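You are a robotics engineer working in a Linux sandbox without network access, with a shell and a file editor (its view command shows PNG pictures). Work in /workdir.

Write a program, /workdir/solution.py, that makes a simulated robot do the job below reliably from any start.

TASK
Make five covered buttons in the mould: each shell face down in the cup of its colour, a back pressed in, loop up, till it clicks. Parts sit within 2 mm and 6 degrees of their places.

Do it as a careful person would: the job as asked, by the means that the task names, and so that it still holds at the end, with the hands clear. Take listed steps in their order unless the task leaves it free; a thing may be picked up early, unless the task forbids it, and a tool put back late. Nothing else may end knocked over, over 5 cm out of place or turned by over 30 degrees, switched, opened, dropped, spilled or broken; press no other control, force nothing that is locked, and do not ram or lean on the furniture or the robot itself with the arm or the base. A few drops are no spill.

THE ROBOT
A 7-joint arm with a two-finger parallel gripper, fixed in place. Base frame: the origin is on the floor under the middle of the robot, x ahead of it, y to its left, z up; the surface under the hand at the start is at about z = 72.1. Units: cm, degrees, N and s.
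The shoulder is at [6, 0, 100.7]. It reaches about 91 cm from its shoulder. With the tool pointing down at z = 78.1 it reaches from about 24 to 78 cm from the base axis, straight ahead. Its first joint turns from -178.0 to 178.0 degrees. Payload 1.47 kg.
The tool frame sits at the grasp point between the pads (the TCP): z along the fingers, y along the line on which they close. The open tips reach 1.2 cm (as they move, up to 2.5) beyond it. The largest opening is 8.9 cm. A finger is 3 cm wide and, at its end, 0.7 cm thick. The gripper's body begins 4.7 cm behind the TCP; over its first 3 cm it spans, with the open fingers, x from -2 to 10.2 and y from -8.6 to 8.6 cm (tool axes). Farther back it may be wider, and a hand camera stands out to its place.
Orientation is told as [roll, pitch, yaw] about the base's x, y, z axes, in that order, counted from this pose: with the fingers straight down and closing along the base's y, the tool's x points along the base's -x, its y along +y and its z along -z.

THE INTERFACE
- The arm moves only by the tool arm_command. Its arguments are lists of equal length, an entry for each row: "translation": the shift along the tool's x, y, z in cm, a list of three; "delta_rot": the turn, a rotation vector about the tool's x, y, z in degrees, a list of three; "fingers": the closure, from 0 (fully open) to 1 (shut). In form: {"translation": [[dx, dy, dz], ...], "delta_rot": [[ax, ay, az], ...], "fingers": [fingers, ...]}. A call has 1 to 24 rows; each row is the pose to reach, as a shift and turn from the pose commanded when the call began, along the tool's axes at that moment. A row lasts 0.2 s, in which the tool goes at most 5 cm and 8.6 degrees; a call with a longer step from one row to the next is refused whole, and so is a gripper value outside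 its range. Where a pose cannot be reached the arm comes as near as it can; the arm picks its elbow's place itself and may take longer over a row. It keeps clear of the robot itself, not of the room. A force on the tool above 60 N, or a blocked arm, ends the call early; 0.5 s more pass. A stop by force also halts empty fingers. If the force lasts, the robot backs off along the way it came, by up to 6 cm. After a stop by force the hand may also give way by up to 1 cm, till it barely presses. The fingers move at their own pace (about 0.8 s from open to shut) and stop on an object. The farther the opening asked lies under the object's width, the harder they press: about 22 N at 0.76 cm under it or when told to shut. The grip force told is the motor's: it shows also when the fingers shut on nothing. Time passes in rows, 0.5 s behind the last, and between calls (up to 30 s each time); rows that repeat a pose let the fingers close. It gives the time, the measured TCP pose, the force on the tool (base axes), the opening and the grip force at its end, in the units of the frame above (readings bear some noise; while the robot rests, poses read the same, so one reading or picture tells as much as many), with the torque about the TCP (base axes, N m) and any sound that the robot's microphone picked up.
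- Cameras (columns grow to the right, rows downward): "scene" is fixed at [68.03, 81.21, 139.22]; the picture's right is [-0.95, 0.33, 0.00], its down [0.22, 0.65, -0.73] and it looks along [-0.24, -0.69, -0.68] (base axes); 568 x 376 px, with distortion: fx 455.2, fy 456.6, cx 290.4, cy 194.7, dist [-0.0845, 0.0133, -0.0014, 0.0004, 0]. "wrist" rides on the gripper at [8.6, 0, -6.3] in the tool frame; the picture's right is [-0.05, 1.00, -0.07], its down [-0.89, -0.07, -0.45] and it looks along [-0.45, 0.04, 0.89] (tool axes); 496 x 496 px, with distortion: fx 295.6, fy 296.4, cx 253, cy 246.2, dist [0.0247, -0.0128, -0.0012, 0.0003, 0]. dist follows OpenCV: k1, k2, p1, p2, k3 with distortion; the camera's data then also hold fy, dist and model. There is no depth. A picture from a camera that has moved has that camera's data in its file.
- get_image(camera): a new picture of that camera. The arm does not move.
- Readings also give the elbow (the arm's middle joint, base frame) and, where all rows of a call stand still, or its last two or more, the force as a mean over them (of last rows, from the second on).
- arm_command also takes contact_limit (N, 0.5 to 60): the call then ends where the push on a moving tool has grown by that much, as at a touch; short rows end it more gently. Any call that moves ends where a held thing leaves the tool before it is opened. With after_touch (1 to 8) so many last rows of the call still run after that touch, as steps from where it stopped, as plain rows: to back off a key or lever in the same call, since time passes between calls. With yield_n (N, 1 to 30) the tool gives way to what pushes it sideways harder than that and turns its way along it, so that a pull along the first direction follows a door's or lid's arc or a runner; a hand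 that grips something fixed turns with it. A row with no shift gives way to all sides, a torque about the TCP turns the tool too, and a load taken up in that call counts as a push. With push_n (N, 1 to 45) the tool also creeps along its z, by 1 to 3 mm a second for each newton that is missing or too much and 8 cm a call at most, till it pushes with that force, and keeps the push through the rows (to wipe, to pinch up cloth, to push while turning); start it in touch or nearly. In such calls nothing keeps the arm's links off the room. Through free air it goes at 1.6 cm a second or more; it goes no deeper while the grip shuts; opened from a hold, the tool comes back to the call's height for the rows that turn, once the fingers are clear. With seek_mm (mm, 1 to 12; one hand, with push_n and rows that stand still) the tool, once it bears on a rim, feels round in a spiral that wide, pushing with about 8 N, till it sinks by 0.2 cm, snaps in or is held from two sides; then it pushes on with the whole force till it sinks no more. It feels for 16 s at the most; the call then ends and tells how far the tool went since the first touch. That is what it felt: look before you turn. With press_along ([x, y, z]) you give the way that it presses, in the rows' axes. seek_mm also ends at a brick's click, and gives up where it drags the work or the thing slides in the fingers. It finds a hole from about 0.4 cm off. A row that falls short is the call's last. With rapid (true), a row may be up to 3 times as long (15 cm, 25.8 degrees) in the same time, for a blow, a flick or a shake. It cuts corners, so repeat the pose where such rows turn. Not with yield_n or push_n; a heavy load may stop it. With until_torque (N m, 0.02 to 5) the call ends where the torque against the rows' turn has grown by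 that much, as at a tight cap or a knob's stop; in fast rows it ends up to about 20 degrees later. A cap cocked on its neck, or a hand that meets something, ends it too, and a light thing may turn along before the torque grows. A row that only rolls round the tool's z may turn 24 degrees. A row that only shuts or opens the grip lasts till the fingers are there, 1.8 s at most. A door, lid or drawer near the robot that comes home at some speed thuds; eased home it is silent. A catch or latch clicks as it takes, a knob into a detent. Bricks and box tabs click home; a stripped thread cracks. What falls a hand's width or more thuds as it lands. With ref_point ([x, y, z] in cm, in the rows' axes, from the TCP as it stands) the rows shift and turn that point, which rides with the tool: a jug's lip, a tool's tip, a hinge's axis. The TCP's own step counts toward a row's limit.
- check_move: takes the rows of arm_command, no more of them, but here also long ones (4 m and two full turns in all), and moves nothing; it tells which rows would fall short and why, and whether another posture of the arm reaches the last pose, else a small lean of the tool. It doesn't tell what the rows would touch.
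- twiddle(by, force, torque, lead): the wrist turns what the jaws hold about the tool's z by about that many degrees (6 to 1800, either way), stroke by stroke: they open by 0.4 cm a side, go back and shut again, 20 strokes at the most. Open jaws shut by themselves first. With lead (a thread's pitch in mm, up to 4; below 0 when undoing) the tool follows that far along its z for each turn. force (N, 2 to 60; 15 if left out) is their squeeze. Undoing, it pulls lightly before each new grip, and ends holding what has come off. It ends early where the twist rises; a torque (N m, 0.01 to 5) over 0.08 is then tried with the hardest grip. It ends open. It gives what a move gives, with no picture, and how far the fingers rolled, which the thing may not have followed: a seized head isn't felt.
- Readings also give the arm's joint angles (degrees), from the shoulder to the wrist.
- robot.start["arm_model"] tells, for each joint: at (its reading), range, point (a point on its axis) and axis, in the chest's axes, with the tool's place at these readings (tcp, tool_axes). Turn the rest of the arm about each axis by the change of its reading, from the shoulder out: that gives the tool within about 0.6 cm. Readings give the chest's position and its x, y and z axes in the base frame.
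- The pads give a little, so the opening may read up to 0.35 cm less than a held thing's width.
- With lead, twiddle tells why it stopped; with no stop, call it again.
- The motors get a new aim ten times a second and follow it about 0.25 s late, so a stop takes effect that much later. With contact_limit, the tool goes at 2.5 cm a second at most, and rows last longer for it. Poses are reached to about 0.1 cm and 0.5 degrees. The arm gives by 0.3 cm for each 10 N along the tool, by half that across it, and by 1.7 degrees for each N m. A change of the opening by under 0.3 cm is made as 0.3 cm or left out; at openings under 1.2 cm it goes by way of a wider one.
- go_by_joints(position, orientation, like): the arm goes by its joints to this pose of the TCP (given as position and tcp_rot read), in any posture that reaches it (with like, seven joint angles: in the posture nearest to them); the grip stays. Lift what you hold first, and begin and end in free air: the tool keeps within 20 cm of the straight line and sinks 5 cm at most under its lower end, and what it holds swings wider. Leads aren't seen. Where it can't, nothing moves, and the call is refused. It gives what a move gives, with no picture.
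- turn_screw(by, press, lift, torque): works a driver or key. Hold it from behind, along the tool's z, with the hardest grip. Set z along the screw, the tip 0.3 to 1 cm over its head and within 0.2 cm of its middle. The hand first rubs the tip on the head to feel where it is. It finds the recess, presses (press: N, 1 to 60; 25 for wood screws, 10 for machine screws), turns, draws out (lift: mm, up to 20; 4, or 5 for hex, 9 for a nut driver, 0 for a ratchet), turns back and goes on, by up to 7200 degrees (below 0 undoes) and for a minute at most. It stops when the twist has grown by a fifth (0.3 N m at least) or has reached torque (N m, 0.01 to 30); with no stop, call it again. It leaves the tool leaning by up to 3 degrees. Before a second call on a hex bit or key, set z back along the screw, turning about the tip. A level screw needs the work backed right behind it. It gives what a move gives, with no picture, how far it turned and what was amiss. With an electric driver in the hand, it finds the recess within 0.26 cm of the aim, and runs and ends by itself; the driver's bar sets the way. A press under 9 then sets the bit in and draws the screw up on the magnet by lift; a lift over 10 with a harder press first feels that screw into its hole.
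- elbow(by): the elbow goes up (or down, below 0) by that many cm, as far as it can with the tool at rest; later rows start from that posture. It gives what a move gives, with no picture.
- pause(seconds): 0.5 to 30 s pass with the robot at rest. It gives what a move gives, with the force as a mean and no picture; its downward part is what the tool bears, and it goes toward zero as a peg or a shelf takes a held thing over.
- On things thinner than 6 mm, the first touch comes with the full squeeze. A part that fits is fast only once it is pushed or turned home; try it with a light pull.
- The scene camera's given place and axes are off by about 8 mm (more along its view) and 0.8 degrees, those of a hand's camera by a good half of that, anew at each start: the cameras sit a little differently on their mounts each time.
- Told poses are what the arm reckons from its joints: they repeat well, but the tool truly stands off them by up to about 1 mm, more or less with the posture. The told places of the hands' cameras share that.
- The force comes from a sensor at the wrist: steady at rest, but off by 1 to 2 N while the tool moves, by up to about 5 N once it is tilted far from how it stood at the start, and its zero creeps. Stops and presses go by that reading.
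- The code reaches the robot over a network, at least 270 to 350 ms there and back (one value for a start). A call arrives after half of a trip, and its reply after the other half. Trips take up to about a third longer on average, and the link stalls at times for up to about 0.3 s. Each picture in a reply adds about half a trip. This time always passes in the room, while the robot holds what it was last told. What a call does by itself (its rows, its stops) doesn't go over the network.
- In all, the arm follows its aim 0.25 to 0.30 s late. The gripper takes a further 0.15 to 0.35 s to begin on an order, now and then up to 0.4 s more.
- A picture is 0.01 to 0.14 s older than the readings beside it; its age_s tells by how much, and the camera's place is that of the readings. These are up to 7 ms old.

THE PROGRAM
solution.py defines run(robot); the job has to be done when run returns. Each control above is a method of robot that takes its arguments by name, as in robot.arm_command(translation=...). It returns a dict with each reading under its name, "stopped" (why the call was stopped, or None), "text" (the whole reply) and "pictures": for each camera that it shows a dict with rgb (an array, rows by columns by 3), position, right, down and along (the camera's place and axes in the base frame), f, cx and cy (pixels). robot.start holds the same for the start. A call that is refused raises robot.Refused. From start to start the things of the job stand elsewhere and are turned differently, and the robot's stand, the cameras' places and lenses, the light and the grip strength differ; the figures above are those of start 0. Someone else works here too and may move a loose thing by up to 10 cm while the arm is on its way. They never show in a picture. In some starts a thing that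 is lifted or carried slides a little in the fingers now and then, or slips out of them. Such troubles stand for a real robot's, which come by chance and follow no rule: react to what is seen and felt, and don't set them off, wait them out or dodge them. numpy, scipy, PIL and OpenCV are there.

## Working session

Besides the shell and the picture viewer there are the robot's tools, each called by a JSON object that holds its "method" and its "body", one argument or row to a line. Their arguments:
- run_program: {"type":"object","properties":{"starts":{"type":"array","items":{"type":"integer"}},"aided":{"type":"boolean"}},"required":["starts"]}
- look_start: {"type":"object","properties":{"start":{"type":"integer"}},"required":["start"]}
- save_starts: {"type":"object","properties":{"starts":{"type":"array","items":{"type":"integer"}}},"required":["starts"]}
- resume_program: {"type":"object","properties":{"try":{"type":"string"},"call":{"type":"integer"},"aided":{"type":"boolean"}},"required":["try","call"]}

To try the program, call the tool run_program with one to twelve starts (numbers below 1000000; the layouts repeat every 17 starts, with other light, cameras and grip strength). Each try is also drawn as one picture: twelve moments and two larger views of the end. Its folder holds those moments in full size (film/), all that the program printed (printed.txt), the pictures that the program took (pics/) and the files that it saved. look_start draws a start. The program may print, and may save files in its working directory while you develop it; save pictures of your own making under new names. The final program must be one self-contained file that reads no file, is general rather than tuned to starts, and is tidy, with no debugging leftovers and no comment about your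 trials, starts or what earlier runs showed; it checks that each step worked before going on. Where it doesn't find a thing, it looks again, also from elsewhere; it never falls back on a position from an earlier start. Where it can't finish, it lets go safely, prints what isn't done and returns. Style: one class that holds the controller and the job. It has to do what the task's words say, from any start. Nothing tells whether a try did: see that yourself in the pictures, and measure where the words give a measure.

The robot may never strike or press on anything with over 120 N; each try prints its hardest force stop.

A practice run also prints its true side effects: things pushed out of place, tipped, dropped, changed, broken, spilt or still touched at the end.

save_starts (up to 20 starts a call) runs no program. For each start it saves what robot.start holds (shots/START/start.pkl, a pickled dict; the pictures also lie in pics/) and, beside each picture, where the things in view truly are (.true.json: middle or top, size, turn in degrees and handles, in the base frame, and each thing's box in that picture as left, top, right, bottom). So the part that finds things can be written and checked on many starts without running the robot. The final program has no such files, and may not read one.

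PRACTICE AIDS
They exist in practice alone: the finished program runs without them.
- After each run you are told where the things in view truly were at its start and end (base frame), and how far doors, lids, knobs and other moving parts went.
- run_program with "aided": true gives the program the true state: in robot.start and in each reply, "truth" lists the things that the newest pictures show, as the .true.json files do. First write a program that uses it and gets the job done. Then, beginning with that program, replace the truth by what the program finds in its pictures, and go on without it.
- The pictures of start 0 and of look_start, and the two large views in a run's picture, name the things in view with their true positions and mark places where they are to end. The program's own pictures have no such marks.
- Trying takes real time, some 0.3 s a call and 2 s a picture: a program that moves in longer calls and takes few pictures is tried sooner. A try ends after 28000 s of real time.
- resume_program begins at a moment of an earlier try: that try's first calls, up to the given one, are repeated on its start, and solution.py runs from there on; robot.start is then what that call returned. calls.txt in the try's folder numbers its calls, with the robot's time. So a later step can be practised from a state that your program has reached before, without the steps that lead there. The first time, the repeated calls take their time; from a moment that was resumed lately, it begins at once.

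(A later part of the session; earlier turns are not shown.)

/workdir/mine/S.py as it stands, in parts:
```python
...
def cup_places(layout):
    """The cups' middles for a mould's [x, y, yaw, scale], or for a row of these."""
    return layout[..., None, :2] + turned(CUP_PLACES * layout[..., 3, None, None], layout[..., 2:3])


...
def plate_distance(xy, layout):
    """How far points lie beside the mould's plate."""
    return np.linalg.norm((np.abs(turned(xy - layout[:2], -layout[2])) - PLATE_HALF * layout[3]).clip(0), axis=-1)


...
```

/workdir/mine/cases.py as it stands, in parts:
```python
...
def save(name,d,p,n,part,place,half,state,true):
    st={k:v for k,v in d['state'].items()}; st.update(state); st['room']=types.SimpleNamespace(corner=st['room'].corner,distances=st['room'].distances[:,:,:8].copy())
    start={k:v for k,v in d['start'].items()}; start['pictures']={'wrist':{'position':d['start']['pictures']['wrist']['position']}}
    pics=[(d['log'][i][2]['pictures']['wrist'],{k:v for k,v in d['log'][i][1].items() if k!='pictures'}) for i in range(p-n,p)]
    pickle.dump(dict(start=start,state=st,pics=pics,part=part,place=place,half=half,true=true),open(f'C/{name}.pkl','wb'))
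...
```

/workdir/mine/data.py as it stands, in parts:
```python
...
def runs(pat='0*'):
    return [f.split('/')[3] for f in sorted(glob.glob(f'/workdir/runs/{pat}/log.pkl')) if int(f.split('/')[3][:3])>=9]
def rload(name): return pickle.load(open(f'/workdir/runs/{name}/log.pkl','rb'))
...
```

View /workdir/mine/s.png

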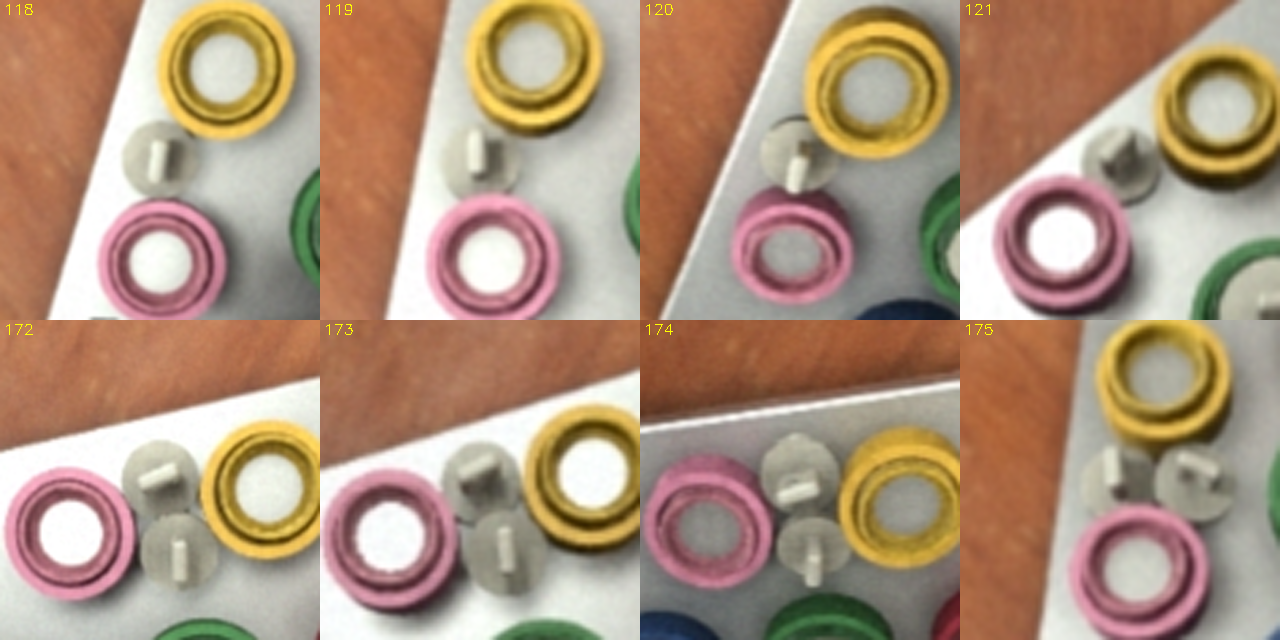

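```bash
cd /workdir/mine && cat t16.py two.sh collect.py; ls C | wc -l; nproc; cat cases.py | head -50
```

```text
import sys,time,os
from data import *
from drops import dviews
import S
from S import *
F=sorted(glob.glob('C/'+os.environ.get('PAT','*')+'.pkl'))
for f in F[int(sys.argv[1])::2]:
    s=pickle.load(open(f,'rb')); t=s['true']
    if t['tilt']<float(os.environ.get('TILT',0)) or s['part'].kind not in os.environ.get('KIND','shellback'): continue
    J=job(s); V=dviews(s); J.wood=J.wood if J.wood is not None else wood_tint(V,at_height(J.layout[:2],J.table)); part=s['part']; sc=J.layout[3]; t0=time.time(); J.random=np.random.default_rng(0)
    R=J.sight(part,V,s['place'],s['half'])
    err=lambda r: np.linalg.norm(r.foot+sc*(0.825 if part.kind=='back' else .55)*r.axis-t['centre'])
    if not R: print(f[2:-4],'none BAD'); continue
    b=R[0]; o=next((r for r in R if np.linalg.norm(r.foot-b.foot)>2),None)
    print(f[2:-4],part.kind,part.colour or part.size,'%.2f err %.2f tilt %.0f/%d'%(b.trust,err(b),tilt(b.axis),t['tilt']),'| %.2f %.1f'%(o.trust,err(o)) if o else '','%.0fs'%(time.time()-t0),*['%.2f'%face_pattern(V,part,sc,b.foot+sc*DRUM[part.kind][0]*b.axis,k*b.axis) for k in (1,-1)],'BAD'*bool(err(b)>.35 or abs(tilt(b.axis)-t['tilt'])>10),flush=True)
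(OMP_NUM_THREADS=1 python3 $1 0 > o0.txt 2>&1 & OMP_NUM_THREADS=1 python3 $1 1 > o1.txt 2>&1; wait); sort o0.txt o1.txt
"""Make five covered buttons: seat each shell in the cup of its colour and snap a back into it.

Lengths are in cm, angles in degrees, forces in N.  A hand pose is the vector
[x, y, z, spin, out, side]: the point between the fingertips, the hand's turn about its own axis
(0: camera on the side away from the robot) and its lean away from the robot and sideways.
"""
import itertools
from types import SimpleNamespace

import cv2
import numpy as np
from scipy import ndimage
from scipy.optimize import least_squares
from scipy.spatial.transform import Rotation

# The mould and the parts at nominal size; their common scale is measured.
CUP_PLACES = np.array([[-6.0, 2.9], [0.0, 2.9], [6.0, 2.9], [-3.0, -2.9], [3.0, -2.9]])
CUP_SIZES = ("large", "large", "large", "small", "small")
PLATE_HALF = np.array([9.25, 6.0])
PLATE_TOP, CUP_FLOOR, CUP_TOP = 1.2, 1.8, 2.5
CUP_RADIUS = {"large": 2.4, "small": 1.95}
SHELL_RADIUS = {"large": 1.9, "small": 1.45}
LINING_RADIUS = {"large": 1.4, "small": 0.95}
BACK_RADIUS = {"large": 1.63, "small": 1.18}
SHELL_FLOOR, LINING_TOP, SHELL_TOP = 0.6, 0.65, 1.1
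DISC_TOP, LOOP_TOP, LOOP_HALF = 0.45, 1.65, np.array([0.6, 0.19])
PAINT = {"red": (185, 55, 60), "green": (60, 125, 75), "blue": (45, 70, 135),
         "yellow": (225, 185, 60), "pink": (225, 135, 165)}
COLOURS = {"large": ("red", "green", "blue"), "small": ("yellow", "pink")}

TABLE_ABOUT = 72.1
FULL_OPENING = 8.9
TIP_REACH = 2.5
POINTING_DOWN = np.diag([-1.0, 1.0, -1.0])
UP = np.array([0.0, 0.0, 1.0])


# ---------------------------------------------------------------- geometry

def unit(v):
    return v / np.maximum(np.linalg.norm(v, axis=-1, keepdims=True), 1e-9)


def wrap(angle, period=360.0):
    return (angle + period / 2) % period - period / 2


def heading(angle):
    """Level unit vectors at these angles."""
    a = np.radians(angle)
    return np.stack([np.cos(a), np.sin(a), np.zeros_like(a)], -1)


def turned(xy, angle):
    """Plane vectors turned by an angle."""
    c, s = np.cos(np.radians(angle)), np.sin(np.radians(angle))
    return np.stack([c * xy[..., 0] - s * xy[..., 1], s * xy[..., 0] + c * xy[..., 1]], -1)


def at_height(xy, z):
    xy = np.asarray(xy, float)
    return np.concatenate([xy, np.broadcast_to(z, xy.shape[:-1])[..., None]], -1)


def spokes(count):
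    return heading(np.arange(count) * 360.0 / count)


def grid(*axes):
    """All combinations of the values, along a last axis."""
    return np.stack(np.meshgrid(*axes, indexing="ij"), -1)


def turn_matrix(vector):
    return Rotation.from_rotvec(vector, degrees=True).as_matrix()


def tool_axes(tcp_rot):
    return Rotation.from_euler("xyz", tcp_rot, degrees=True).as_matrix() @ POINTING_DOWN


def tip_reach(opening):
    """How far the fingertips lie beyond the TCP; they swing on links of 5.5 cm."""
    return TIP_REACH - 5.5 + np.sqrt(5.5 ** 2 - (opening / 2 - 0.9) ** 2)


# ---------------------------------------------------------------- pictures

def make_view(picture, reading=None):
    """A picture with its camera; with the arm's reading, the hand in it is masked."""
    axes = np.array([picture["right"], picture["down"], picture["along"]], float).T
    view = SimpleNamespace(
        rgb=np.asarray(picture["rgb"], np.float32),
        told_place=np.array(picture["position"], float),
        told_axes=Rotation.from_matrix(axes).as_matrix(),
        focal=np.array([picture["f"], picture.get("fy", picture["f"])]),
        middle=np.array([picture["cx"], picture["cy"]]),
        dist=np.array(picture.get("dist", np.zeros(5)), float))
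    remount(view, np.zeros(6))
    view.open = np.ones(view.rgb.shape[:2], np.uint8)
    return view


def remount(view, mount):
    """Correct the camera's told pose by a shift and a turn in its own axes."""
    view.place = view.told_place + view.told_axes @ mount[:3]
    view.axes = view.told_axes @ turn_matrix(mount[3:])


def project(view, points):
    """Pixels of points; those behind or far beside the camera land outside the picture."""
    q = (points - view.place) @ view.axes
    depth = np.maximum(q[..., 2], 1e-3)
    x, y = np.clip(q[..., 0] / depth, -1.6, 1.6), np.clip(q[..., 1] / depth, -1.6, 1.6)
    r = x * x + y * y
    k1, k2, p1, p2, k3 = view.dist
    gain = 1 + r * (k1 + r * (k2 + r * k3))
    bent = np.stack([x * gain + 2 * p1 * x * y + p2 * (r + 2 * x * x),
                     y * gain + p1 * (r + 2 * y * y) + 2 * p2 * x * y], -1)
    return bent * view.focal + view.middle


def colours_at(view, pixels):
    """Colours at an array of pixels, rows by columns by 2."""
    return cv2.remap(view.rgb, pixels.astype(np.float32), None, cv2.INTER_CUBIC,
                     borderMode=cv2.BORDER_REPLICATE).clip(0, 255)


def mask_at(mask, pixels):
    """A mask's values at pixels, false outside the picture."""
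    u, v = np.rint(pixels[..., 0]).astype(int), np.rint(pixels[..., 1]).astype(int)
    inside = (u >= 0) & (v >= 0) & (u < mask.shape[1]) & (v < mask.shape[0])
    return inside & (mask[v * inside, u * inside] > 0)


def plan_view(view, centre, half, z, step):
    """The picture laid onto a level plane: its points, their colours and which are in sight."""
    line = np.arange(-round(half / step), round(half / step) + 1) * step
    xy = grid(centre[0] + line, centre[1] + line)
    pixels = project(view, at_height(xy, z))
    return xy, colours_at(view, pixels), mask_at(view.open, pixels)


def tint(rgb):
    """Colour without brightness; a colour cast adds a constant to it."""
    level = np.log(np.asarray(rgb, np.float32) + 10.0)
    return level - level.mean(-1, keepdims=True)


def peaks(score, spacing, least, most):
    """Indices of the highest local maxima of a map."""
    found = np.argwhere((score == ndimage.maximum_filter(score, spacing)) & (score > least))
    return [tuple(i) for i in found[np.argsort(-score[tuple(found.T)])[:most]]]


# ---------------------------------------------------------------- the mould

def cup_places(mould):
    return mould.xy + turned(CUP_PLACES * mould.scale, mould.yaw)


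def spot_mould(view, centre, half, table):
    """Find the five painted cups on their grey plate roughly; None if they don't show."""
    rims = np.concatenate([place + (CUP_RADIUS[size] - 0.5) * spokes(8)[:, :2]
                           for place, size in zip(CUP_PLACES, CUP_SIZES)])
    bare = np.array([[-7.5, -4.5], [7.5, -4.5], [-7.5, -2.5], [7.5, -2.5], [0.0, -4.8]])
    probes = np.concatenate([rims, bare])
    heights = table + np.repeat([CUP_TOP, PLATE_TOP], [len(rims), len(bare)])
    orders = [a + b for a in itertools.permutations(COLOURS["large"])
              for b in itertools.permutations(COLOURS["small"])]
    order_index = np.array([[list(PAINT).index(name) for name in order] for order in orders])
    paints = tint(list(PAINT.values()))

    def best_of(guesses):
        xy = guesses[:, None, :2] + turned(probes * guesses[:, 3, None, None], guesses[:, 2:3])
        pixels = project(view, at_height(xy, heights))
        tints, seen = tint(colours_at(view, pixels)), mask_at(view.open, pixels)
        plate = tints[:, len(rims):]
        cast = np.median(plate, axis=1, keepdims=True).clip(-0.12, 0.12)
        misses = np.linalg.norm((tints[:, :len(rims)] - cast)[:, :, None] - paints, axis=-1)
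        misses = np.minimum(misses / np.linalg.norm(paints, axis=1), 1.0)
        misses[~seen[:, :len(rims)]] = 0.6
        misses = misses.reshape(len(guesses), 5, 8, 5).mean(2)
        costs = misses[:, np.arange(5), order_index].mean(-1)
        costs += 0.4 * np.linalg.norm(plate - cast, axis=-1).clip(0, 0.4).mean(1, keepdims=True)
        guess, order = np.unravel_index(costs.argmin(), costs.shape)
        return costs[guess, order], guesses[guess], orders[order]

    xy, colours, seen = plan_view(view, centre, half, table + CUP_TOP, 0.5)
    tints = tint(colours)
    blueness = cv2.GaussianBlur((tints[..., 2] - tints[..., :2].max(-1)).clip(0) * seen, (0, 0), 3)
    found = []
    for peak in peaks(blueness, 9, 0.06, 12):
        guesses = [[*(xy[peak] - turned(place, yaw)), yaw, 1.0]
                   for place in CUP_PLACES[:3] for yaw in range(0, 360, 6)]
        cost, guess, order = best_of(np.array(guesses))
        for stride in (1.0, 0.6, 0.3, 0.15):
            steps = grid(*[[-1, 0, 1]] * 4).reshape(-1, 4) * [0.6, 0.6, 4.0, 0.04] * stride
            cost, guess, order = best_of(guess + steps)
        found.append(SimpleNamespace(xy=guess[:2], yaw=guess[2], scale=guess[3], colours=order, cost=cost))
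    return min((mould for mould in found if mould.cost < 0.55), key=lambda m: m.cost, default=None)


class ButtonMaker:
    def __init__(self, robot):
        self.robot = robot
        self.reading = robot.start
        model = robot.start["arm_model"]
        points = np.array(model["point"], float)
        self.shoulder = np.array(robot.start["chest position"], float) + points[0]
        self.upper_arm = np.linalg.norm(points[3] - points[0])
        self.forearm = np.linalg.norm(points[5] - points[3])
        behind = points[5] - np.array(model["tcp"], float)
        self.wrist_back = TIP_REACH - behind @ np.array(model["axis"][6], float)
        self.wrist_aside = np.linalg.norm(np.cross(behind, model["axis"][6]))
        self.pose = self.measured()
        self.opening = FULL_OPENING
        self.table = TABLE_ABOUT
        self.mount = np.zeros(6)

    def bearing(self, place):
        return np.degrees(np.arctan2(place[..., 1] - self.shoulder[1], place[..., 0] - self.shoulder[0]))

    def distance(self, place):
        return np.linalg.norm(place[..., :2] - self.shoulder[:2], axis=-1)

    def place_at(self, distance, bearing):
        return self.shoulder[:2] + np.asarray(distance)[..., None] * heading(bearing)[..., :2]

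    def axes(self, pose):
        """The tool's axes at one pose or at a row of poses."""
        bearing = self.bearing(pose)
        lean = turned(np.stack([pose[..., 5], -pose[..., 4]], -1), bearing)
        yaw = np.asarray(bearing + 180.0 + pose[..., 3])
        return turn_matrix(at_height(lean, 0.0)) @ turn_matrix(yaw[..., None] * UP) @ POINTING_DOWN

    def measured(self):
        """The hand's pose by the last reading."""
        axes = tool_axes(self.reading["tcp_rot"])
        tip = np.array(self.reading["position"], float) + TIP_REACH * axes[:, 2]
        lean = unit(np.cross(-UP, axes[:, 2])) * np.degrees(np.arccos(np.clip(-axes[2, 2], -1, 1)))
        upright = turn_matrix(-lean) @ axes
        bearing = self.bearing(tip)
        side, inward = turned(lean[:2], -bearing)
        return np.array([*tip, wrap(np.degrees(np.arctan2(upright[1, 0], upright[0, 0])) - bearing), -inward, side])

    def sweep(self, start, end, stride):
        """Poses on an arc round the shoulder, no more than a stride and a row's turn apart."""
        a, b = (np.array([self.distance(p), self.bearing(p), *p[2:]]) for p in (start, end))
        change = b - a
        change[1] = wrap(change[1])
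        turn = abs(change[1] + change[3]) + np.linalg.norm(change[4:]) + 0.5 * min(abs(change[1]), abs(change[3]))
        length = np.linalg.norm([change[0], np.radians(change[1]) * max(a[0], b[0]), change[2]])
        count = max(1, int(np.ceil(max(length / stride, turn / 8.0))))
        rows = a + change * np.linspace(0, 1, count + 1)[1:, None]
        return np.column_stack([self.place_at(rows[:, 0], rows[:, 1]), rows[:, 2:]])

    def command(self, rows, **options):
        """Send poses as one call; true if the hand ended at the last of them."""
        start, axes = self.axes(self.pose), self.axes(rows)
        shifts = (rows[:, :3] - TIP_REACH * axes[:, :, 2]) - (self.pose[:3] - TIP_REACH * start[:, 2])
        self.reading = self.robot.arm_command(
            translation=(shifts @ start).tolist(),
            delta_rot=Rotation.from_matrix(start.T @ axes).as_rotvec(degrees=True).tolist(),
            fingers=[float(np.clip(1 - self.opening / FULL_OPENING, 0, 1))] * len(rows), **options)
        now = self.measured()
        miss = np.abs(now - rows[-1])
        arrived = not self.reading["stopped"] and miss[:3].max() < 0.3 and miss[3:].max() < 1.0
        self.pose = rows[-1].copy() if arrived else now
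        if not arrived: print('not arrived', miss.round(2), self.reading['text'])
        return arrived

    def move(self, *poses, stride=4.4, **options):
        stops = [self.pose, *(np.asarray(pose, float) for pose in poses)]
        rows = np.concatenate([self.sweep(a, b, stride) for a, b in zip(stops, stops[1:])])
        return all(self.command(part, **options) for part in np.array_split(rows, -(-len(rows) // 22)))

    def wrist(self, poses):
        along = self.axes(poses)[..., 2]
        top = poses[..., :3] - self.wrist_back * along
        reach = top - self.shoulder
        return top - self.wrist_aside * unit(reach - (reach * along).sum(-1, keepdims=True) * along)

    def look(self, tag=None):
        self.robot.tag = tag
        return make_view(self.robot.get_image(camera="wrist")["pictures"]["wrist"], self.reading)


import pickle
LAY={0: [('red button shell', [59.7, 2.6], 0, 72.1), ('green button shell', [51.5, 8.7], 0, 72.1), ('blue button shell', [46.9, 16.5], 0, 72.1), ('yellow button shell', [80.0, -2.7], 0, 72.1), ('pink button shell', [42.5, 39.3], 0, 72.1), ('large button back', [51.1, 48.0], 0, 72.1), ('large button back', [43.2, 30.9], 0, 72.1), ('large button back', [63.0, -5.6], 0, 72.1), ('small button back', [66.8, 9.8], 0, 72.1), ('small button back', [79.4, 21.8], 0, 72.1), ('button mould', [59.8, 20.6], 0, 72.1), ('grey button shell', [37.0, 33.0], 0, 72.1), ('lint roller', [68.3, 35.6], 0, 72.1)], 1: [('red button shell', [47.6, 10.7], 0, 72.0), ('green button shell', [56.5, 1.2], 0, 72.0), ('blue button shell', [45.4, 59.3], 0, 72.0), ('yellow button shell', [41.3, 18.1], 0, 72.0), ('pink button shell', [39.6, 59.7], 0, 72.0), ('large button back', [67.7, 8.4], 0, 72.0), ('large button back', [36.7, 35.9], 0, 72.0), ('large button back',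 [52.0, 5.9], 0, 72.0), ('small button back', [69.1, 26.6], 0, 72.0), ('small button back', [44.7, 41.5], 0, 72.0), ('button mould', [50.9, 28.9], 0, 72.0), ('small green basket', [82.6, 5.1], 0, 72.0), ('grey button shell', [30.0, 42.5], 0, 72.0), ('lint roller', [56.4, 51.2], 90, 72.0)], 2: [('red button shell', [30.4, 62.1], 0, 72.4), ('green button shell', [33.3, 39.5], 0, 72.4), ('blue button shell', [42.9, 34.0], 0, 72.4), ('yellow button shell', [10.8, 54.7], 0, 72.4), ('pink button shell', [24.8, 63.5], 0, 72.4), ('large button back', [63.3, 31.9], 0, 72.4), ('large button back', [65.7, 50.9], 0, 72.4), ('large button back', [36.1, 76.1], 0, 72.4), ('small button back', [59.8, 46.5], 0, 72.4), ('small button back', [26.6, 43.2], 0, 72.4), ('button mould', [44.1, 47.5], 0, 72.4), ('grey button shell', [21.3, 51.6], 0, 72.4)], 3: [('red button shell', [24.7, 44.9], 0, 72.1), ('green button shell', [58.7, 36.6], 0, 72.1), ('blue button shell', [77.5, 27.9], 0, 72.1), ('yellow button shell', [46.8, 67.5], 0, 72.1), ('pink button shell', [34.3, 33.3], 0, 72.1), ('large button back', [72.5, 25.6], 0, 72.1), ('large button back', [58.1, 27.4], 0, 72.1), ('large button back', [61.1, 43.1], 0, 72.1), ('small button back', [41.4, 30.9], 0, 72.1), ('small button back', [31.8, 54.1], 0, 72.1), ('lint roller', [45.0, 59.8], 90, 72.1), ('button mould', [46.5, 45.3], 0, 72.1), ('grey button shell', [21.2, 50.8], 0, 72.1)], 4: [('red button shell', [62.6, 15.1], 0, 71.0), ('green button shell', [39.8, 42.5], 0, 71.0), ('blue button shell', [32.0, 31.3], 0, 71.0), ('yellow button shell', [75.2, 7.5], 0, 71.0), ('pink button shell', [33.5, 54.4], 0, 71.0), ('large button back', [41.7, 21.2], 0, 71.0), ('large button back', [32.8, 46.4], 0, 71.0), ('large button back', [67.4, 30.7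], 0, 71.0), ('small button back', [49.2, 12.5], 0, 71.0), ('small button back', [31.0, 36.9], 0, 71.0), ('grey button shell', [25.2, 38.3], 0, 71.0), ('button mould', [49.6, 31.9], 0, 71.0), ('lint roller', [56.6, 49.1], 0, 71.0)], 5: [('red button shell', [37.1, 30.2], 0, 72.9), ('green button shell', [43.4, 45.1], 0, 72.9), ('blue button shell', [37.8, 50.0], 0, 72.9), ('yellow button shell', [64.7, 11.3], 0, 72.9), ('pink button shell', [33.1, 20.8], 0, 72.9), ('large button back', [72.1, -4.1], 0, 72.9), ('large button back', [28.1, 44.3], 0, 72.9), ('large button back', [54.8, 4.9], 0, 72.9), ('small button back', [51.5, -0.3], 0, 72.9), ('small button back', [73.1, 1.6], 0, 72.9), ('button mould', [52.8, 22.0], 0, 72.9), ('grey button shell', [29.0, 32.5], 0, 72.9), ('lint roller', [60.5, 38.6], 0, 72.9), ('bare quilted pillow', [32.2, 82.2], 0, 0)], 6: [('red button shell', [21.9, 47.0], 0, 72.8), ('green button shell', [40.8, 12.4], 0, 72.8), ('blue button shell', [30.3, 57.0], 0, 72.8), ('yellow button shell', [50.4, 29.8], 0, 72.8), ('pink button shell', [26.6, 25.1], 0, 72.8), ('large button back', [21.5, 40.1], 0, 72.8), ('large button back', [43.6, 7.8], 0, 72.8), ('large button back', [19.6, 54.1], 0, 72.8), ('small button back', [48.1, 18.6], 0, 72.8), ('small button back', [39.8, 60.0], 0, 72.8), ('grey button shell', [13.7, 44.4], 0, 72.8), ('button mould', [36.2, 35.2], 0, 72.8), ('lint roller', [46.1, 47.3], 0, 72.8), ('small green basket', [68.3, 21.8], 0, 72.8)], 7: [('red button shell', [20.1, 50.6], 0, 71.9), ('green button shell', [57.8, 52.1], 0, 71.9), ('blue button shell', [51.4, 38.6], 0, 71.9), ('yellow button shell', [47.1, 31.6], 0, 71.9), ('pink button shell', [27.9, 77.9], 0, 71.9), ('large button back', [60.0, 25.3], 0, 71.9), ('large button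 back', [24.5, 44.4], 0, 71.9), ('large button back', [18.1, 70.6], 0, 71.9), ('small button back', [41.8, 36.5], 0, 71.9), ('small button back', [57.8, 29.9], 0, 71.9), ('grey button shell', [15.1, 57.2], 0, 71.9), ('button mould', [40.3, 50.5], 0, 71.9), ('lint roller', [39.7, 64.8], 0, 71.9)], 8: [('red button shell', [46.4, 8.5], 0, 71.2), ('green button shell', [59.4, 13.9], 0, 71.2), ('blue button shell', [37.6, 41.0], 0, 71.2), ('yellow button shell', [28.7, 26.2], 0, 71.2), ('pink button shell', [36.4, 21.8], 0, 71.2), ('large button back', [60.7, -8.3], 0, 71.2), ('large button back', [38.3, 54.9], 0, 71.2), ('large button back', [29.4, 49.2], 0, 71.2), ('small button back', [55.9, 17.1], 0, 71.2), ('small button back', [71.2, 4.1], 0, 71.2), ('grey button shell', [22.6, 35.2], 0, 71.2), ('lint roller', [50.0, 45.8], 0, 71.2), ('button mould', [47.1, 26.3], 0, 71.2)], 9: [('red button shell', [39.8, 50.0], 0, 71.0), ('green button shell', [56.5, 19.9], 0, 71.0), ('blue button shell', [67.1, 7.2], 0, 71.0), ('yellow button shell', [37.2, 32.2], 0, 71.0), ('pink button shell', [33.2, 64.5], 0, 71.0), ('large button back', [23.5, 52.9], 0, 71.0), ('large button back', [43.5, 23.5], 0, 71.0), ('large button back', [62.6, 18.8], 0, 71.0), ('small button back', [42.2, 60.3], 0, 71.0), ('small button back', [65.4, 28.7], 0, 71.0), ('grey button shell', [29.3, 49.3], 0, 71.0), ('button mould', [49.5, 38.0], 0, 71.0), ('lint roller', [58.1, 56.7], 0, 71.0)], 10: [('red button shell', [65.3, 21.9], 0, 71.3), ('green button shell', [26.9, 49.4], 0, 71.3), ('blue button shell', [28.8, 29.3], 0, 71.3), ('yellow button shell', [13.2, 45.2], 0, 71.3), ('pink button shell', [71.1, 31.9], 0, 71.3), ('large button back', [59.3, 24.3], 0, 71.3), ('large button back', [38.2, 45.6],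 0, 71.3), ('large button back', [45.7, 13.9], 0, 71.3), ('small button back', [63.1, 29.7], 0, 71.3), ('small button back', [62.7, 10.8], 0, 71.3), ('button mould', [46.2, 30.0], 0, 71.3), ('lint roller', [52.0, 44.8], 0, 71.3), ('grey button shell', [23.9, 36.3], 0, 71.3), ('small green basket', [80.6, 17.6], 0, 71.3)], 11: [('red button shell', [34.2, 55.7], 0, 71.5), ('green button shell', [42.5, 18.2], 0, 71.5), ('blue button shell', [51.8, 48.5], 0, 71.5), ('yellow button shell', [50.7, 5.5], 0, 71.5), ('pink button shell', [48.2, 38.8], 0, 71.5), ('large button back', [48.0, 18.6], 0, 71.5), ('large button back', [59.5, 0.0], 0, 71.5), ('large button back', [70.0, 0.4], 0, 71.5), ('small button back', [62.5, 7.8], 0, 71.5), ('small button back', [65.9, 10.4], 0, 71.5), ('button mould', [56.5, 23.7], 0, 71.5), ('grey button shell', [34.1, 36.4], 0, 71.5), ('lint roller', [66.1, 36.2], 90, 71.5)], 12: [('red button shell', [24.0, 45.9], 0, 72.4), ('green button shell', [22.0, 38.4], 0, 72.4), ('blue button shell', [33.4, 52.2], 0, 72.4), ('yellow button shell', [22.5, 67.8], 0, 72.4), ('pink button shell', [71.7, 18.7], 0, 72.4), ('large button back', [49.3, 17.3], 0, 72.4), ('large button back', [61.9, 29.1], 0, 72.4), ('large button back', [58.3, 21.9], 0, 72.4), ('small button back', [32.3, 33.6], 0, 72.4), ('small button back', [57.7, 44.7], 0, 72.4), ('grey button shell', [16.9, 44.7], 0, 72.4), ('button mould', [43.5, 40.3], 0, 72.4), ('lint roller', [48.7, 57.6], 0, 72.4)], 13: [('red button shell', [61.8, 13.4], 0, 71.1), ('green button shell', [48.9, 57.5], 0, 71.1), ('blue button shell', [37.2, 51.4], 0, 71.1), ('yellow button shell', [74.0, 21.0], 0, 71.1), ('pink button shell', [63.8, 19.5], 0, 71.1), ('large button back', [41.0, 39.2], 0, 71.1), ('large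 button back', [44.5, 43.4], 0, 71.1), ('large button back', [43.4, 19.9], 0, 71.1), ('small button back', [54.6, 54.0], 0, 71.1), ('small button back', [68.6, 12.0], 0, 71.1), ('button mould', [50.8, 27.8], 0, 71.1), ('grey button shell', [29.0, 40.2], 0, 71.1), ('lint roller', [62.7, 42.1], 0, 71.1)], 14: [('red button shell', [50.0, 65.2], 0, 72.4), ('green button shell', [30.8, 52.6], 0, 72.4), ('blue button shell', [20.5, 54.9], 0, 72.4), ('yellow button shell', [32.1, 67.7], 0, 72.4), ('pink button shell', [43.4, 17.9], 0, 72.4), ('large button back', [56.4, 40.0], 0, 72.4), ('large button back', [49.9, 25.3], 0, 72.4), ('large button back', [34.1, 29.4], 0, 72.4), ('small button back', [27.5, 43.3], 0, 72.4), ('small button back', [59.1, 8.6], 0, 72.4), ('grey button shell', [20.0, 47.5], 0, 72.4), ('button mould', [41.6, 38.2], 0, 72.4), ('lint roller', [46.4, 54.8], 90, 72.4), ('small green basket', [72.9, 26.5], 0, 72.4)], 15: [('red button shell', [61.7, 21.5], 0, 71.8), ('green button shell', [35.5, 34.1], 0, 71.8), ('blue button shell', [38.1, 39.7], 0, 71.8), ('yellow button shell', [66.5, 16.8], 0, 71.8), ('pink button shell', [44.7, 15.7], 0, 71.8), ('large button back', [64.2, 26.7], 0, 71.8), ('large button back', [40.7, 20.4], 0, 71.8), ('large button back', [33.9, 26.3], 0, 71.8), ('small button back', [28.6, 51.8], 0, 71.8), ('small button back', [35.9, 46.1], 0, 71.8), ('button mould', [50.1, 30.9], 0, 71.8), ('lint roller', [48.3, 45.8], 0, 71.8), ('grey button shell', [24.9, 37.6], 0, 71.8), ('small green basket', [86.7, 14.3], 0, 71.8)], 16: [('red button shell', [31.4, 53.7], 0, 72.8), ('green button shell', [62.8, 50.9], 0, 72.8), ('blue button shell', [60.7, 34.5], 0, 72.8), ('yellow button shell', [32.3, 39.9], 0, 72.8), ('pink button shell',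 [45.3, 32.8], 0, 72.8), ('large button back', [41.9, 27.8], 0, 72.8), ('large button back', [51.7, 32.2], 0, 72.8), ('large button back', [18.2, 56.7], 0, 72.8), ('small button back', [62.0, 24.0], 0, 72.8), ('small button back', [38.4, 57.3], 0, 72.8), ('button mould', [45.5, 45.8], 0, 72.8), ('small green basket', [79.6, 35.9], 0, 72.8), ('grey button shell', [20.9, 51.2], 0, 72.8), ('lint roller', [40.9, 66.0], 90, 72.8)]}
< truncated 10 characters >
    def __init__(s,robot): s.r=robot; s.start=robot.start; s.last=robot.start; s.log=[]; s.tag=None
    def __getattr__(s,n):
        def f(**k):
            o=getattr(s.r,n)(**k)
            if 'position' in o: s.last=o
            if n=='get_image': s.log.append((s.tag,s.last,o))
            return o
        return f
def run(robot):
    robot=Rec(robot)
    try: collect(robot)
    finally: pickle.dump(dict(start=robot.start,log=robot.log),open('log.pkl','wb'))
def collect(robot):
    J=ButtonMaker(robot)
    t=[t for t in robot.start['truth'] if t['name']=='red button shell'][0]
    lay=[v for v in LAY.values() if any(n==t['name'] and np.linalg.norm(np.subtract(c,t['centre'][:2]))<.5 for n,c,_,_ in v)][0]
    z0=t['foot_top_z'][0]
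    rng=np.random.default_rng(int(robot.start['position'][0]*100+1000))
    m=min((m for m in (spot_mould(make_view(p),J.shoulder,90,J.table) for p in robot.start['pictures'].values()) if m),key=lambda m:m.cost)
    b=J.bearing(m.xy)
    J.move(np.r_[J.pose[:2],108,J.pose[3:]])
    goal=np.r_[J.place_at(48,b),108,0,0,0]; R=J.axes(goal)
    J.reading=robot.go_by_joints(position=(goal[:3]-TIP_REACH*R[:,2]).tolist(),orientation=Rotation.from_matrix(R@POINTING_DOWN).as_euler('xyz',degrees=True).tolist(),like=[float(b),0,0,100,0,80,0])
    J.pose=goal
    for r,a,out in ((48,0,20),(48,-32,20),(74,-36,28),(74,-12,28),(74,12,28),(74,36,28),(48,32,20)):
        J.move(np.r_[J.place_at(r,b+a),J.table+28,0,out,0]); J.look('survey')
        print(J.reading['joint angles'])
    tall=[np.array(c) for n,c,tilt,_ in lay if tilt==90]
    J.move(np.r_[m.xy-3*heading(b)[:2],z0+28,0 if not tall else -150,0,0])
    for spin,h,out in ((-150,9,0),(-90,5,0),(0,13,0),(0,6,0),(90,12,8),(150,5,0)):
        if tall and spin==0: continue
        p=np.r_[m.xy-3*heading(b)[:2]*bool(tall),z0+h,spin,out,0]
        if tall and spin==90:
            J.move(np.r_[J.pose[:2],z0+22,J.pose[3:]],np.r_[p[:2],z0+22,p[3:]])
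        J.move(p); J.look('mould')
    J.opening=5.3
    for n,c,_,_ in sorted((x for x in lay if 'shell' in x[0] or 'back' in x[0]),key=lambda x:J.bearing(np.array(x[1]))):
        c=np.array(c)
        near=tall and np.linalg.norm(tall[0]-c)<19
        p=np.r_[c,z0+(25 if near else rng.uniform(5,7)),rng.uniform(-150,150),0,0]
        if J.distance(c)>66: p[3]*=.3; p[2]=max(p[2],z0+7.5)
        while np.linalg.norm(J.wrist(p)-J.shoulder)>J.upper_arm+J.forearm-1.2: p[4]+=1
        hi=z0+(26 if tall else 12)
        J.opening=5.3 if 'shell' in n else 1.8
        J.move(np.r_[J.pose[:2],hi,J.pose[3],J.pose[4]+10,0],np.r_[p[:2],hi,p[3],p[4]+10,0],p); J.look((n,c))
        print(n,p.round(1),J.reading['joint angles'])
    J.move(np.r_[J.pose[:2],z0+26,J.pose[3],J.pose[4]+10,0])
70
2
"""Builds C/<n>.pkl: one file per sight case, with truth."""
import sys
from data import *
import S,os,types
from drops import dviews
os.makedirs('C',exist_ok=True)
def save(name,d,p,n,part,place,half,state,true):
    st={k:v for k,v in d['state'].items()}; st.update(state); st['room']=types.SimpleNamespace(corner=st['room'].corner,distances=st['room'].distances[:,:,:8].copy())
    start={k:v for k,v in d['start'].items()}; start['pictures']={'wrist':{'position':d['start']['pictures']['wrist']['position']}}
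    pics=[(d['log'][i][2]['pictures']['wrist'],{k:v for k,v in d['log'][i][1].items() if k!='pictures'}) for i in range(p-n,p)]
    pickle.dump(dict(start=start,state=st,pics=pics,part=part,place=place,half=half,true=true),open(f'C/{name}.pkl','wb'))
def truth_of(d,p,n,part,known):
    name=f'{part.colour} button shell' if part.kind=='shell' else f'{part.size} button back'
    T=[t for i in range(p-n,p) for t in d['log'][i][2]['truth'] if t['name']==name and (part.kind=='shell' or all(np.linalg.norm(np.array(t['centre'][:2])-k[:2])>1 for k in known))]
    return T[-1] if T else None
if __name__=='__main__':
    if sys.argv[1]=='old':
        last=None
        for i,s in enumerate(pickle.load(open('D.pkl','rb'))):
            if s['run']!=last: d=rload(s['run']); last=s['run']
            T=s['state']['table']
            parts=[types.SimpleNamespace(foot=np.array([*t['centre'][:2],T]),trust=1) for t in s['others'] if s['kind'] in t['name'] or t['centre'][2]<T+1.5]
            save('a%02d'%i,d,s['p'],4,types.SimpleNamespace(kind=s['kind'],size=s['size'],colour=s['colour']),s['place'],20,dict(seated=set(),clicked=set(),parts=parts),s['true'])
        d=rload('016_start57'); part=types.SimpleNamespace(kind='shell',size='small',colour='pink')
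        for p in (71,75):
            parts=[types.SimpleNamespace(foot=np.array([*t['centre'][:2],72.7]),trust=1) for t in LAY[57%17] if 'back' in t['name'] or 'grey' in t['name']]
            save(f'b{p}',d,p,4,part,np.array([31,31,72.7]),20,dict(seated={0,1,2,3},clicked=set(),parts=parts),truth_of(d,p,4,part,[]))
    else:
        for r in runs(sys.argv[1]):
            d=rload(r)
            for s in d['sights']:
                known=[p.foot for p in s['state']['parts'] if p.trust>.3]+[S.cup_places(s['state']['layout'])[c] for c in s['state']['clicked']]
                t=truth_of(d,s['p'],s['n'],s['part'],known)
                if t and (t['tilt']>30 or s['n']>4): save(f"r{r[:3]}s{r[9:]}p{s['p']}",d,s['p'],s['n'],s['part'],s['place'],s['half'],s['state'],t)
```

```bash
cd /workdir/mine && cat > u5.py <<'E'
from cases import *
for r in runs(sys.argv[1]):
    d=rload(r); seen={}
    for s in d['sights']:
        if s['n']>4: continue
        lay=s['state']['layout']
        known=[p.foot for p in s['state']['parts'] if p.trust>.3]+[S.cup_places(lay)[c] for c in s['state']['clicked']]
        part=s['part']; name=f'{part.colour} button shell' if part.kind=='shell' else f'{part.size} button back'
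        T=[t for t in d['log'][s['p']-2][2]['truth'] if t['name']==name and S.plate_distance(np.array(t['centre'][:2]),lay)<.5 and (part.kind=='shell' or all(np.linalg.norm(np.array(t['centre'][:2])-k[:2])>1 for k in known))]
        if len(T)!=1: continue
        key=(name,len(s['state']['clicked']),tuple(np.rint(np.array(T[0]['centre'][:2])/3))); seen[key]=seen.get(key,0)+1
        if seen[key]<=(4 if name=='small button back' else 1): save(f"w{r[:3]}s{r[9:]}p{s['p']}",d,s['p'],s['n'],part,s['place'],s['half'],s['state'],T[0])
E
python3 u5.py '027*'; ls C | wc -l; time sh two.sh t16.py > base.txt; grep '^w\|BAD' base.txt
```

```text
97
a28 back small 0.52 err 0.22 tilt 14/25 | 0.28 6.5 5s 1.52 1.00 BAD
b71 shell pink 0.48 err 0.29 tilt 103/81 | 0.36 3.6 9s 1.00 0.89 BAD
b75 shell pink 0.51 err 0.23 tilt 100/81 | 0.29 3.6 9s 1.00 0.90 BAD
r017s60p69 back small 0.31 err 12.99 tilt 40/180 | 0.29 9.6 4s 0.14 1.00 BAD
w027s102p150 back large 0.98 err 13.26 tilt 2/31 | 0.72 0.2 5s 1.62 1.00 BAD
w027s102p171 back large 0.69 err 0.20 tilt 33/30 | 0.34 3.5 5s 2.03 1.00 
w027s102p29 shell blue 0.83 err 0.16 tilt 28/26 | 0.32 6.7 11s 2.24 1.00 
w027s102p42 shell yellow 0.87 err 0.16 tilt 5/0 | 0.41 3.7 11s 2.02 1.00 
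w027s102p57 back large 0.81 err 0.22 tilt 31/27 | 0.31 3.9 6s 1.58 1.00 
w027s106p101 back small 0.47 err 0.16 tilt 4/0 | 0.35 9.4 4s 1.89 1.00 
w027s106p116 back small 0.55 err 0.18 tilt 5/0 | 0.31 2.9 5s 2.24 1.00 
w027s106p120 back small 0.51 err 0.15 tilt 7/0 | 0.35 2.9 5s 2.28 1.00 
w027s106p24 shell green 0.91 err 0.03 tilt 2/0 | 0.28 7.4 12s 2.30 1.00 
w027s106p44 shell yellow 0.85 err 0.07 tilt 2/0 | 0.25 8.6 11s 1.84 1.00 
w027s106p61 back large 0.75 err 0.12 tilt 30/27 | 0.45 9.8 5s 1.41 1.00 
w027s106p65 back large 0.67 err 0.12 tilt 37/33 | 0.40 6.7 6s 1.41 1.00 
w027s106p84 back large 0.70 err 0.15 tilt 2/0 | 0.36 9.1 5s 1.57 1.00 
w027s106p97 back small 0.54 err 0.13 tilt 4/0 | 0.34 2.8 4s 1.60 1.00 
w027s107p102 back large 0.55 err 0.07 tilt 2/0 | 0.41 7.4 6s 1.63 1.00 
w027s107p121 back small 0.43 err 12.64 tilt 57/0 | 0.36 0.4 5s 1.00 1.00 BAD
w027s107p125 back small 0.44 err 16.85 tilt 125/0 | 0.38 0.4 5s 1.00 1.00 BAD
w027s107p140 back small 0.31 err 1.77 tilt 120/0 | 0.30 3.1 5s 1.00 0.63 BAD
w027s107p144 back small 0.48 err 0.10 tilt 2/0 | 0.38 2.7 5s 2.20 1.00 
w027s107p21 shell red 0.89 err 0.05 tilt 2/0 | 0.28 10.4 11s 2.51 1.00 
w027s107p45 shell green 0.91 err 0.06 tilt 0/0 | 0.28 8.0 12s 2.59 1.00 
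w027s107p66 shell blue 0.87 err 0.11 tilt 36/35 | 0.33 7.3 12s 2.78 1.00 
w027s107p82 shell yellow 0.85 err 0.02 tilt 5/0 | 0.38 3.2 10s 2.37 1.00 
w027s111p24 shell green 0.86 err 0.12 tilt 2/0 | 0.26 8.2 12s 2.76 1.00 
w027s111p40 shell blue 0.90 err 0.09 tilt 1/0 | 0.29 4.2 11s 2.48 1.00 
w027s111p52 shell yellow 0.84 err 0.04 tilt 3/0 | 0.35 8.3 10s 2.31 1.00 
w027s111p64 shell pink 0.78 err 0.10 tilt 2/0 | 0.32 3.6 10s 1.73 1.00 
real	6m41.127s
user	12m59.309s
sys	0m3.143s
```

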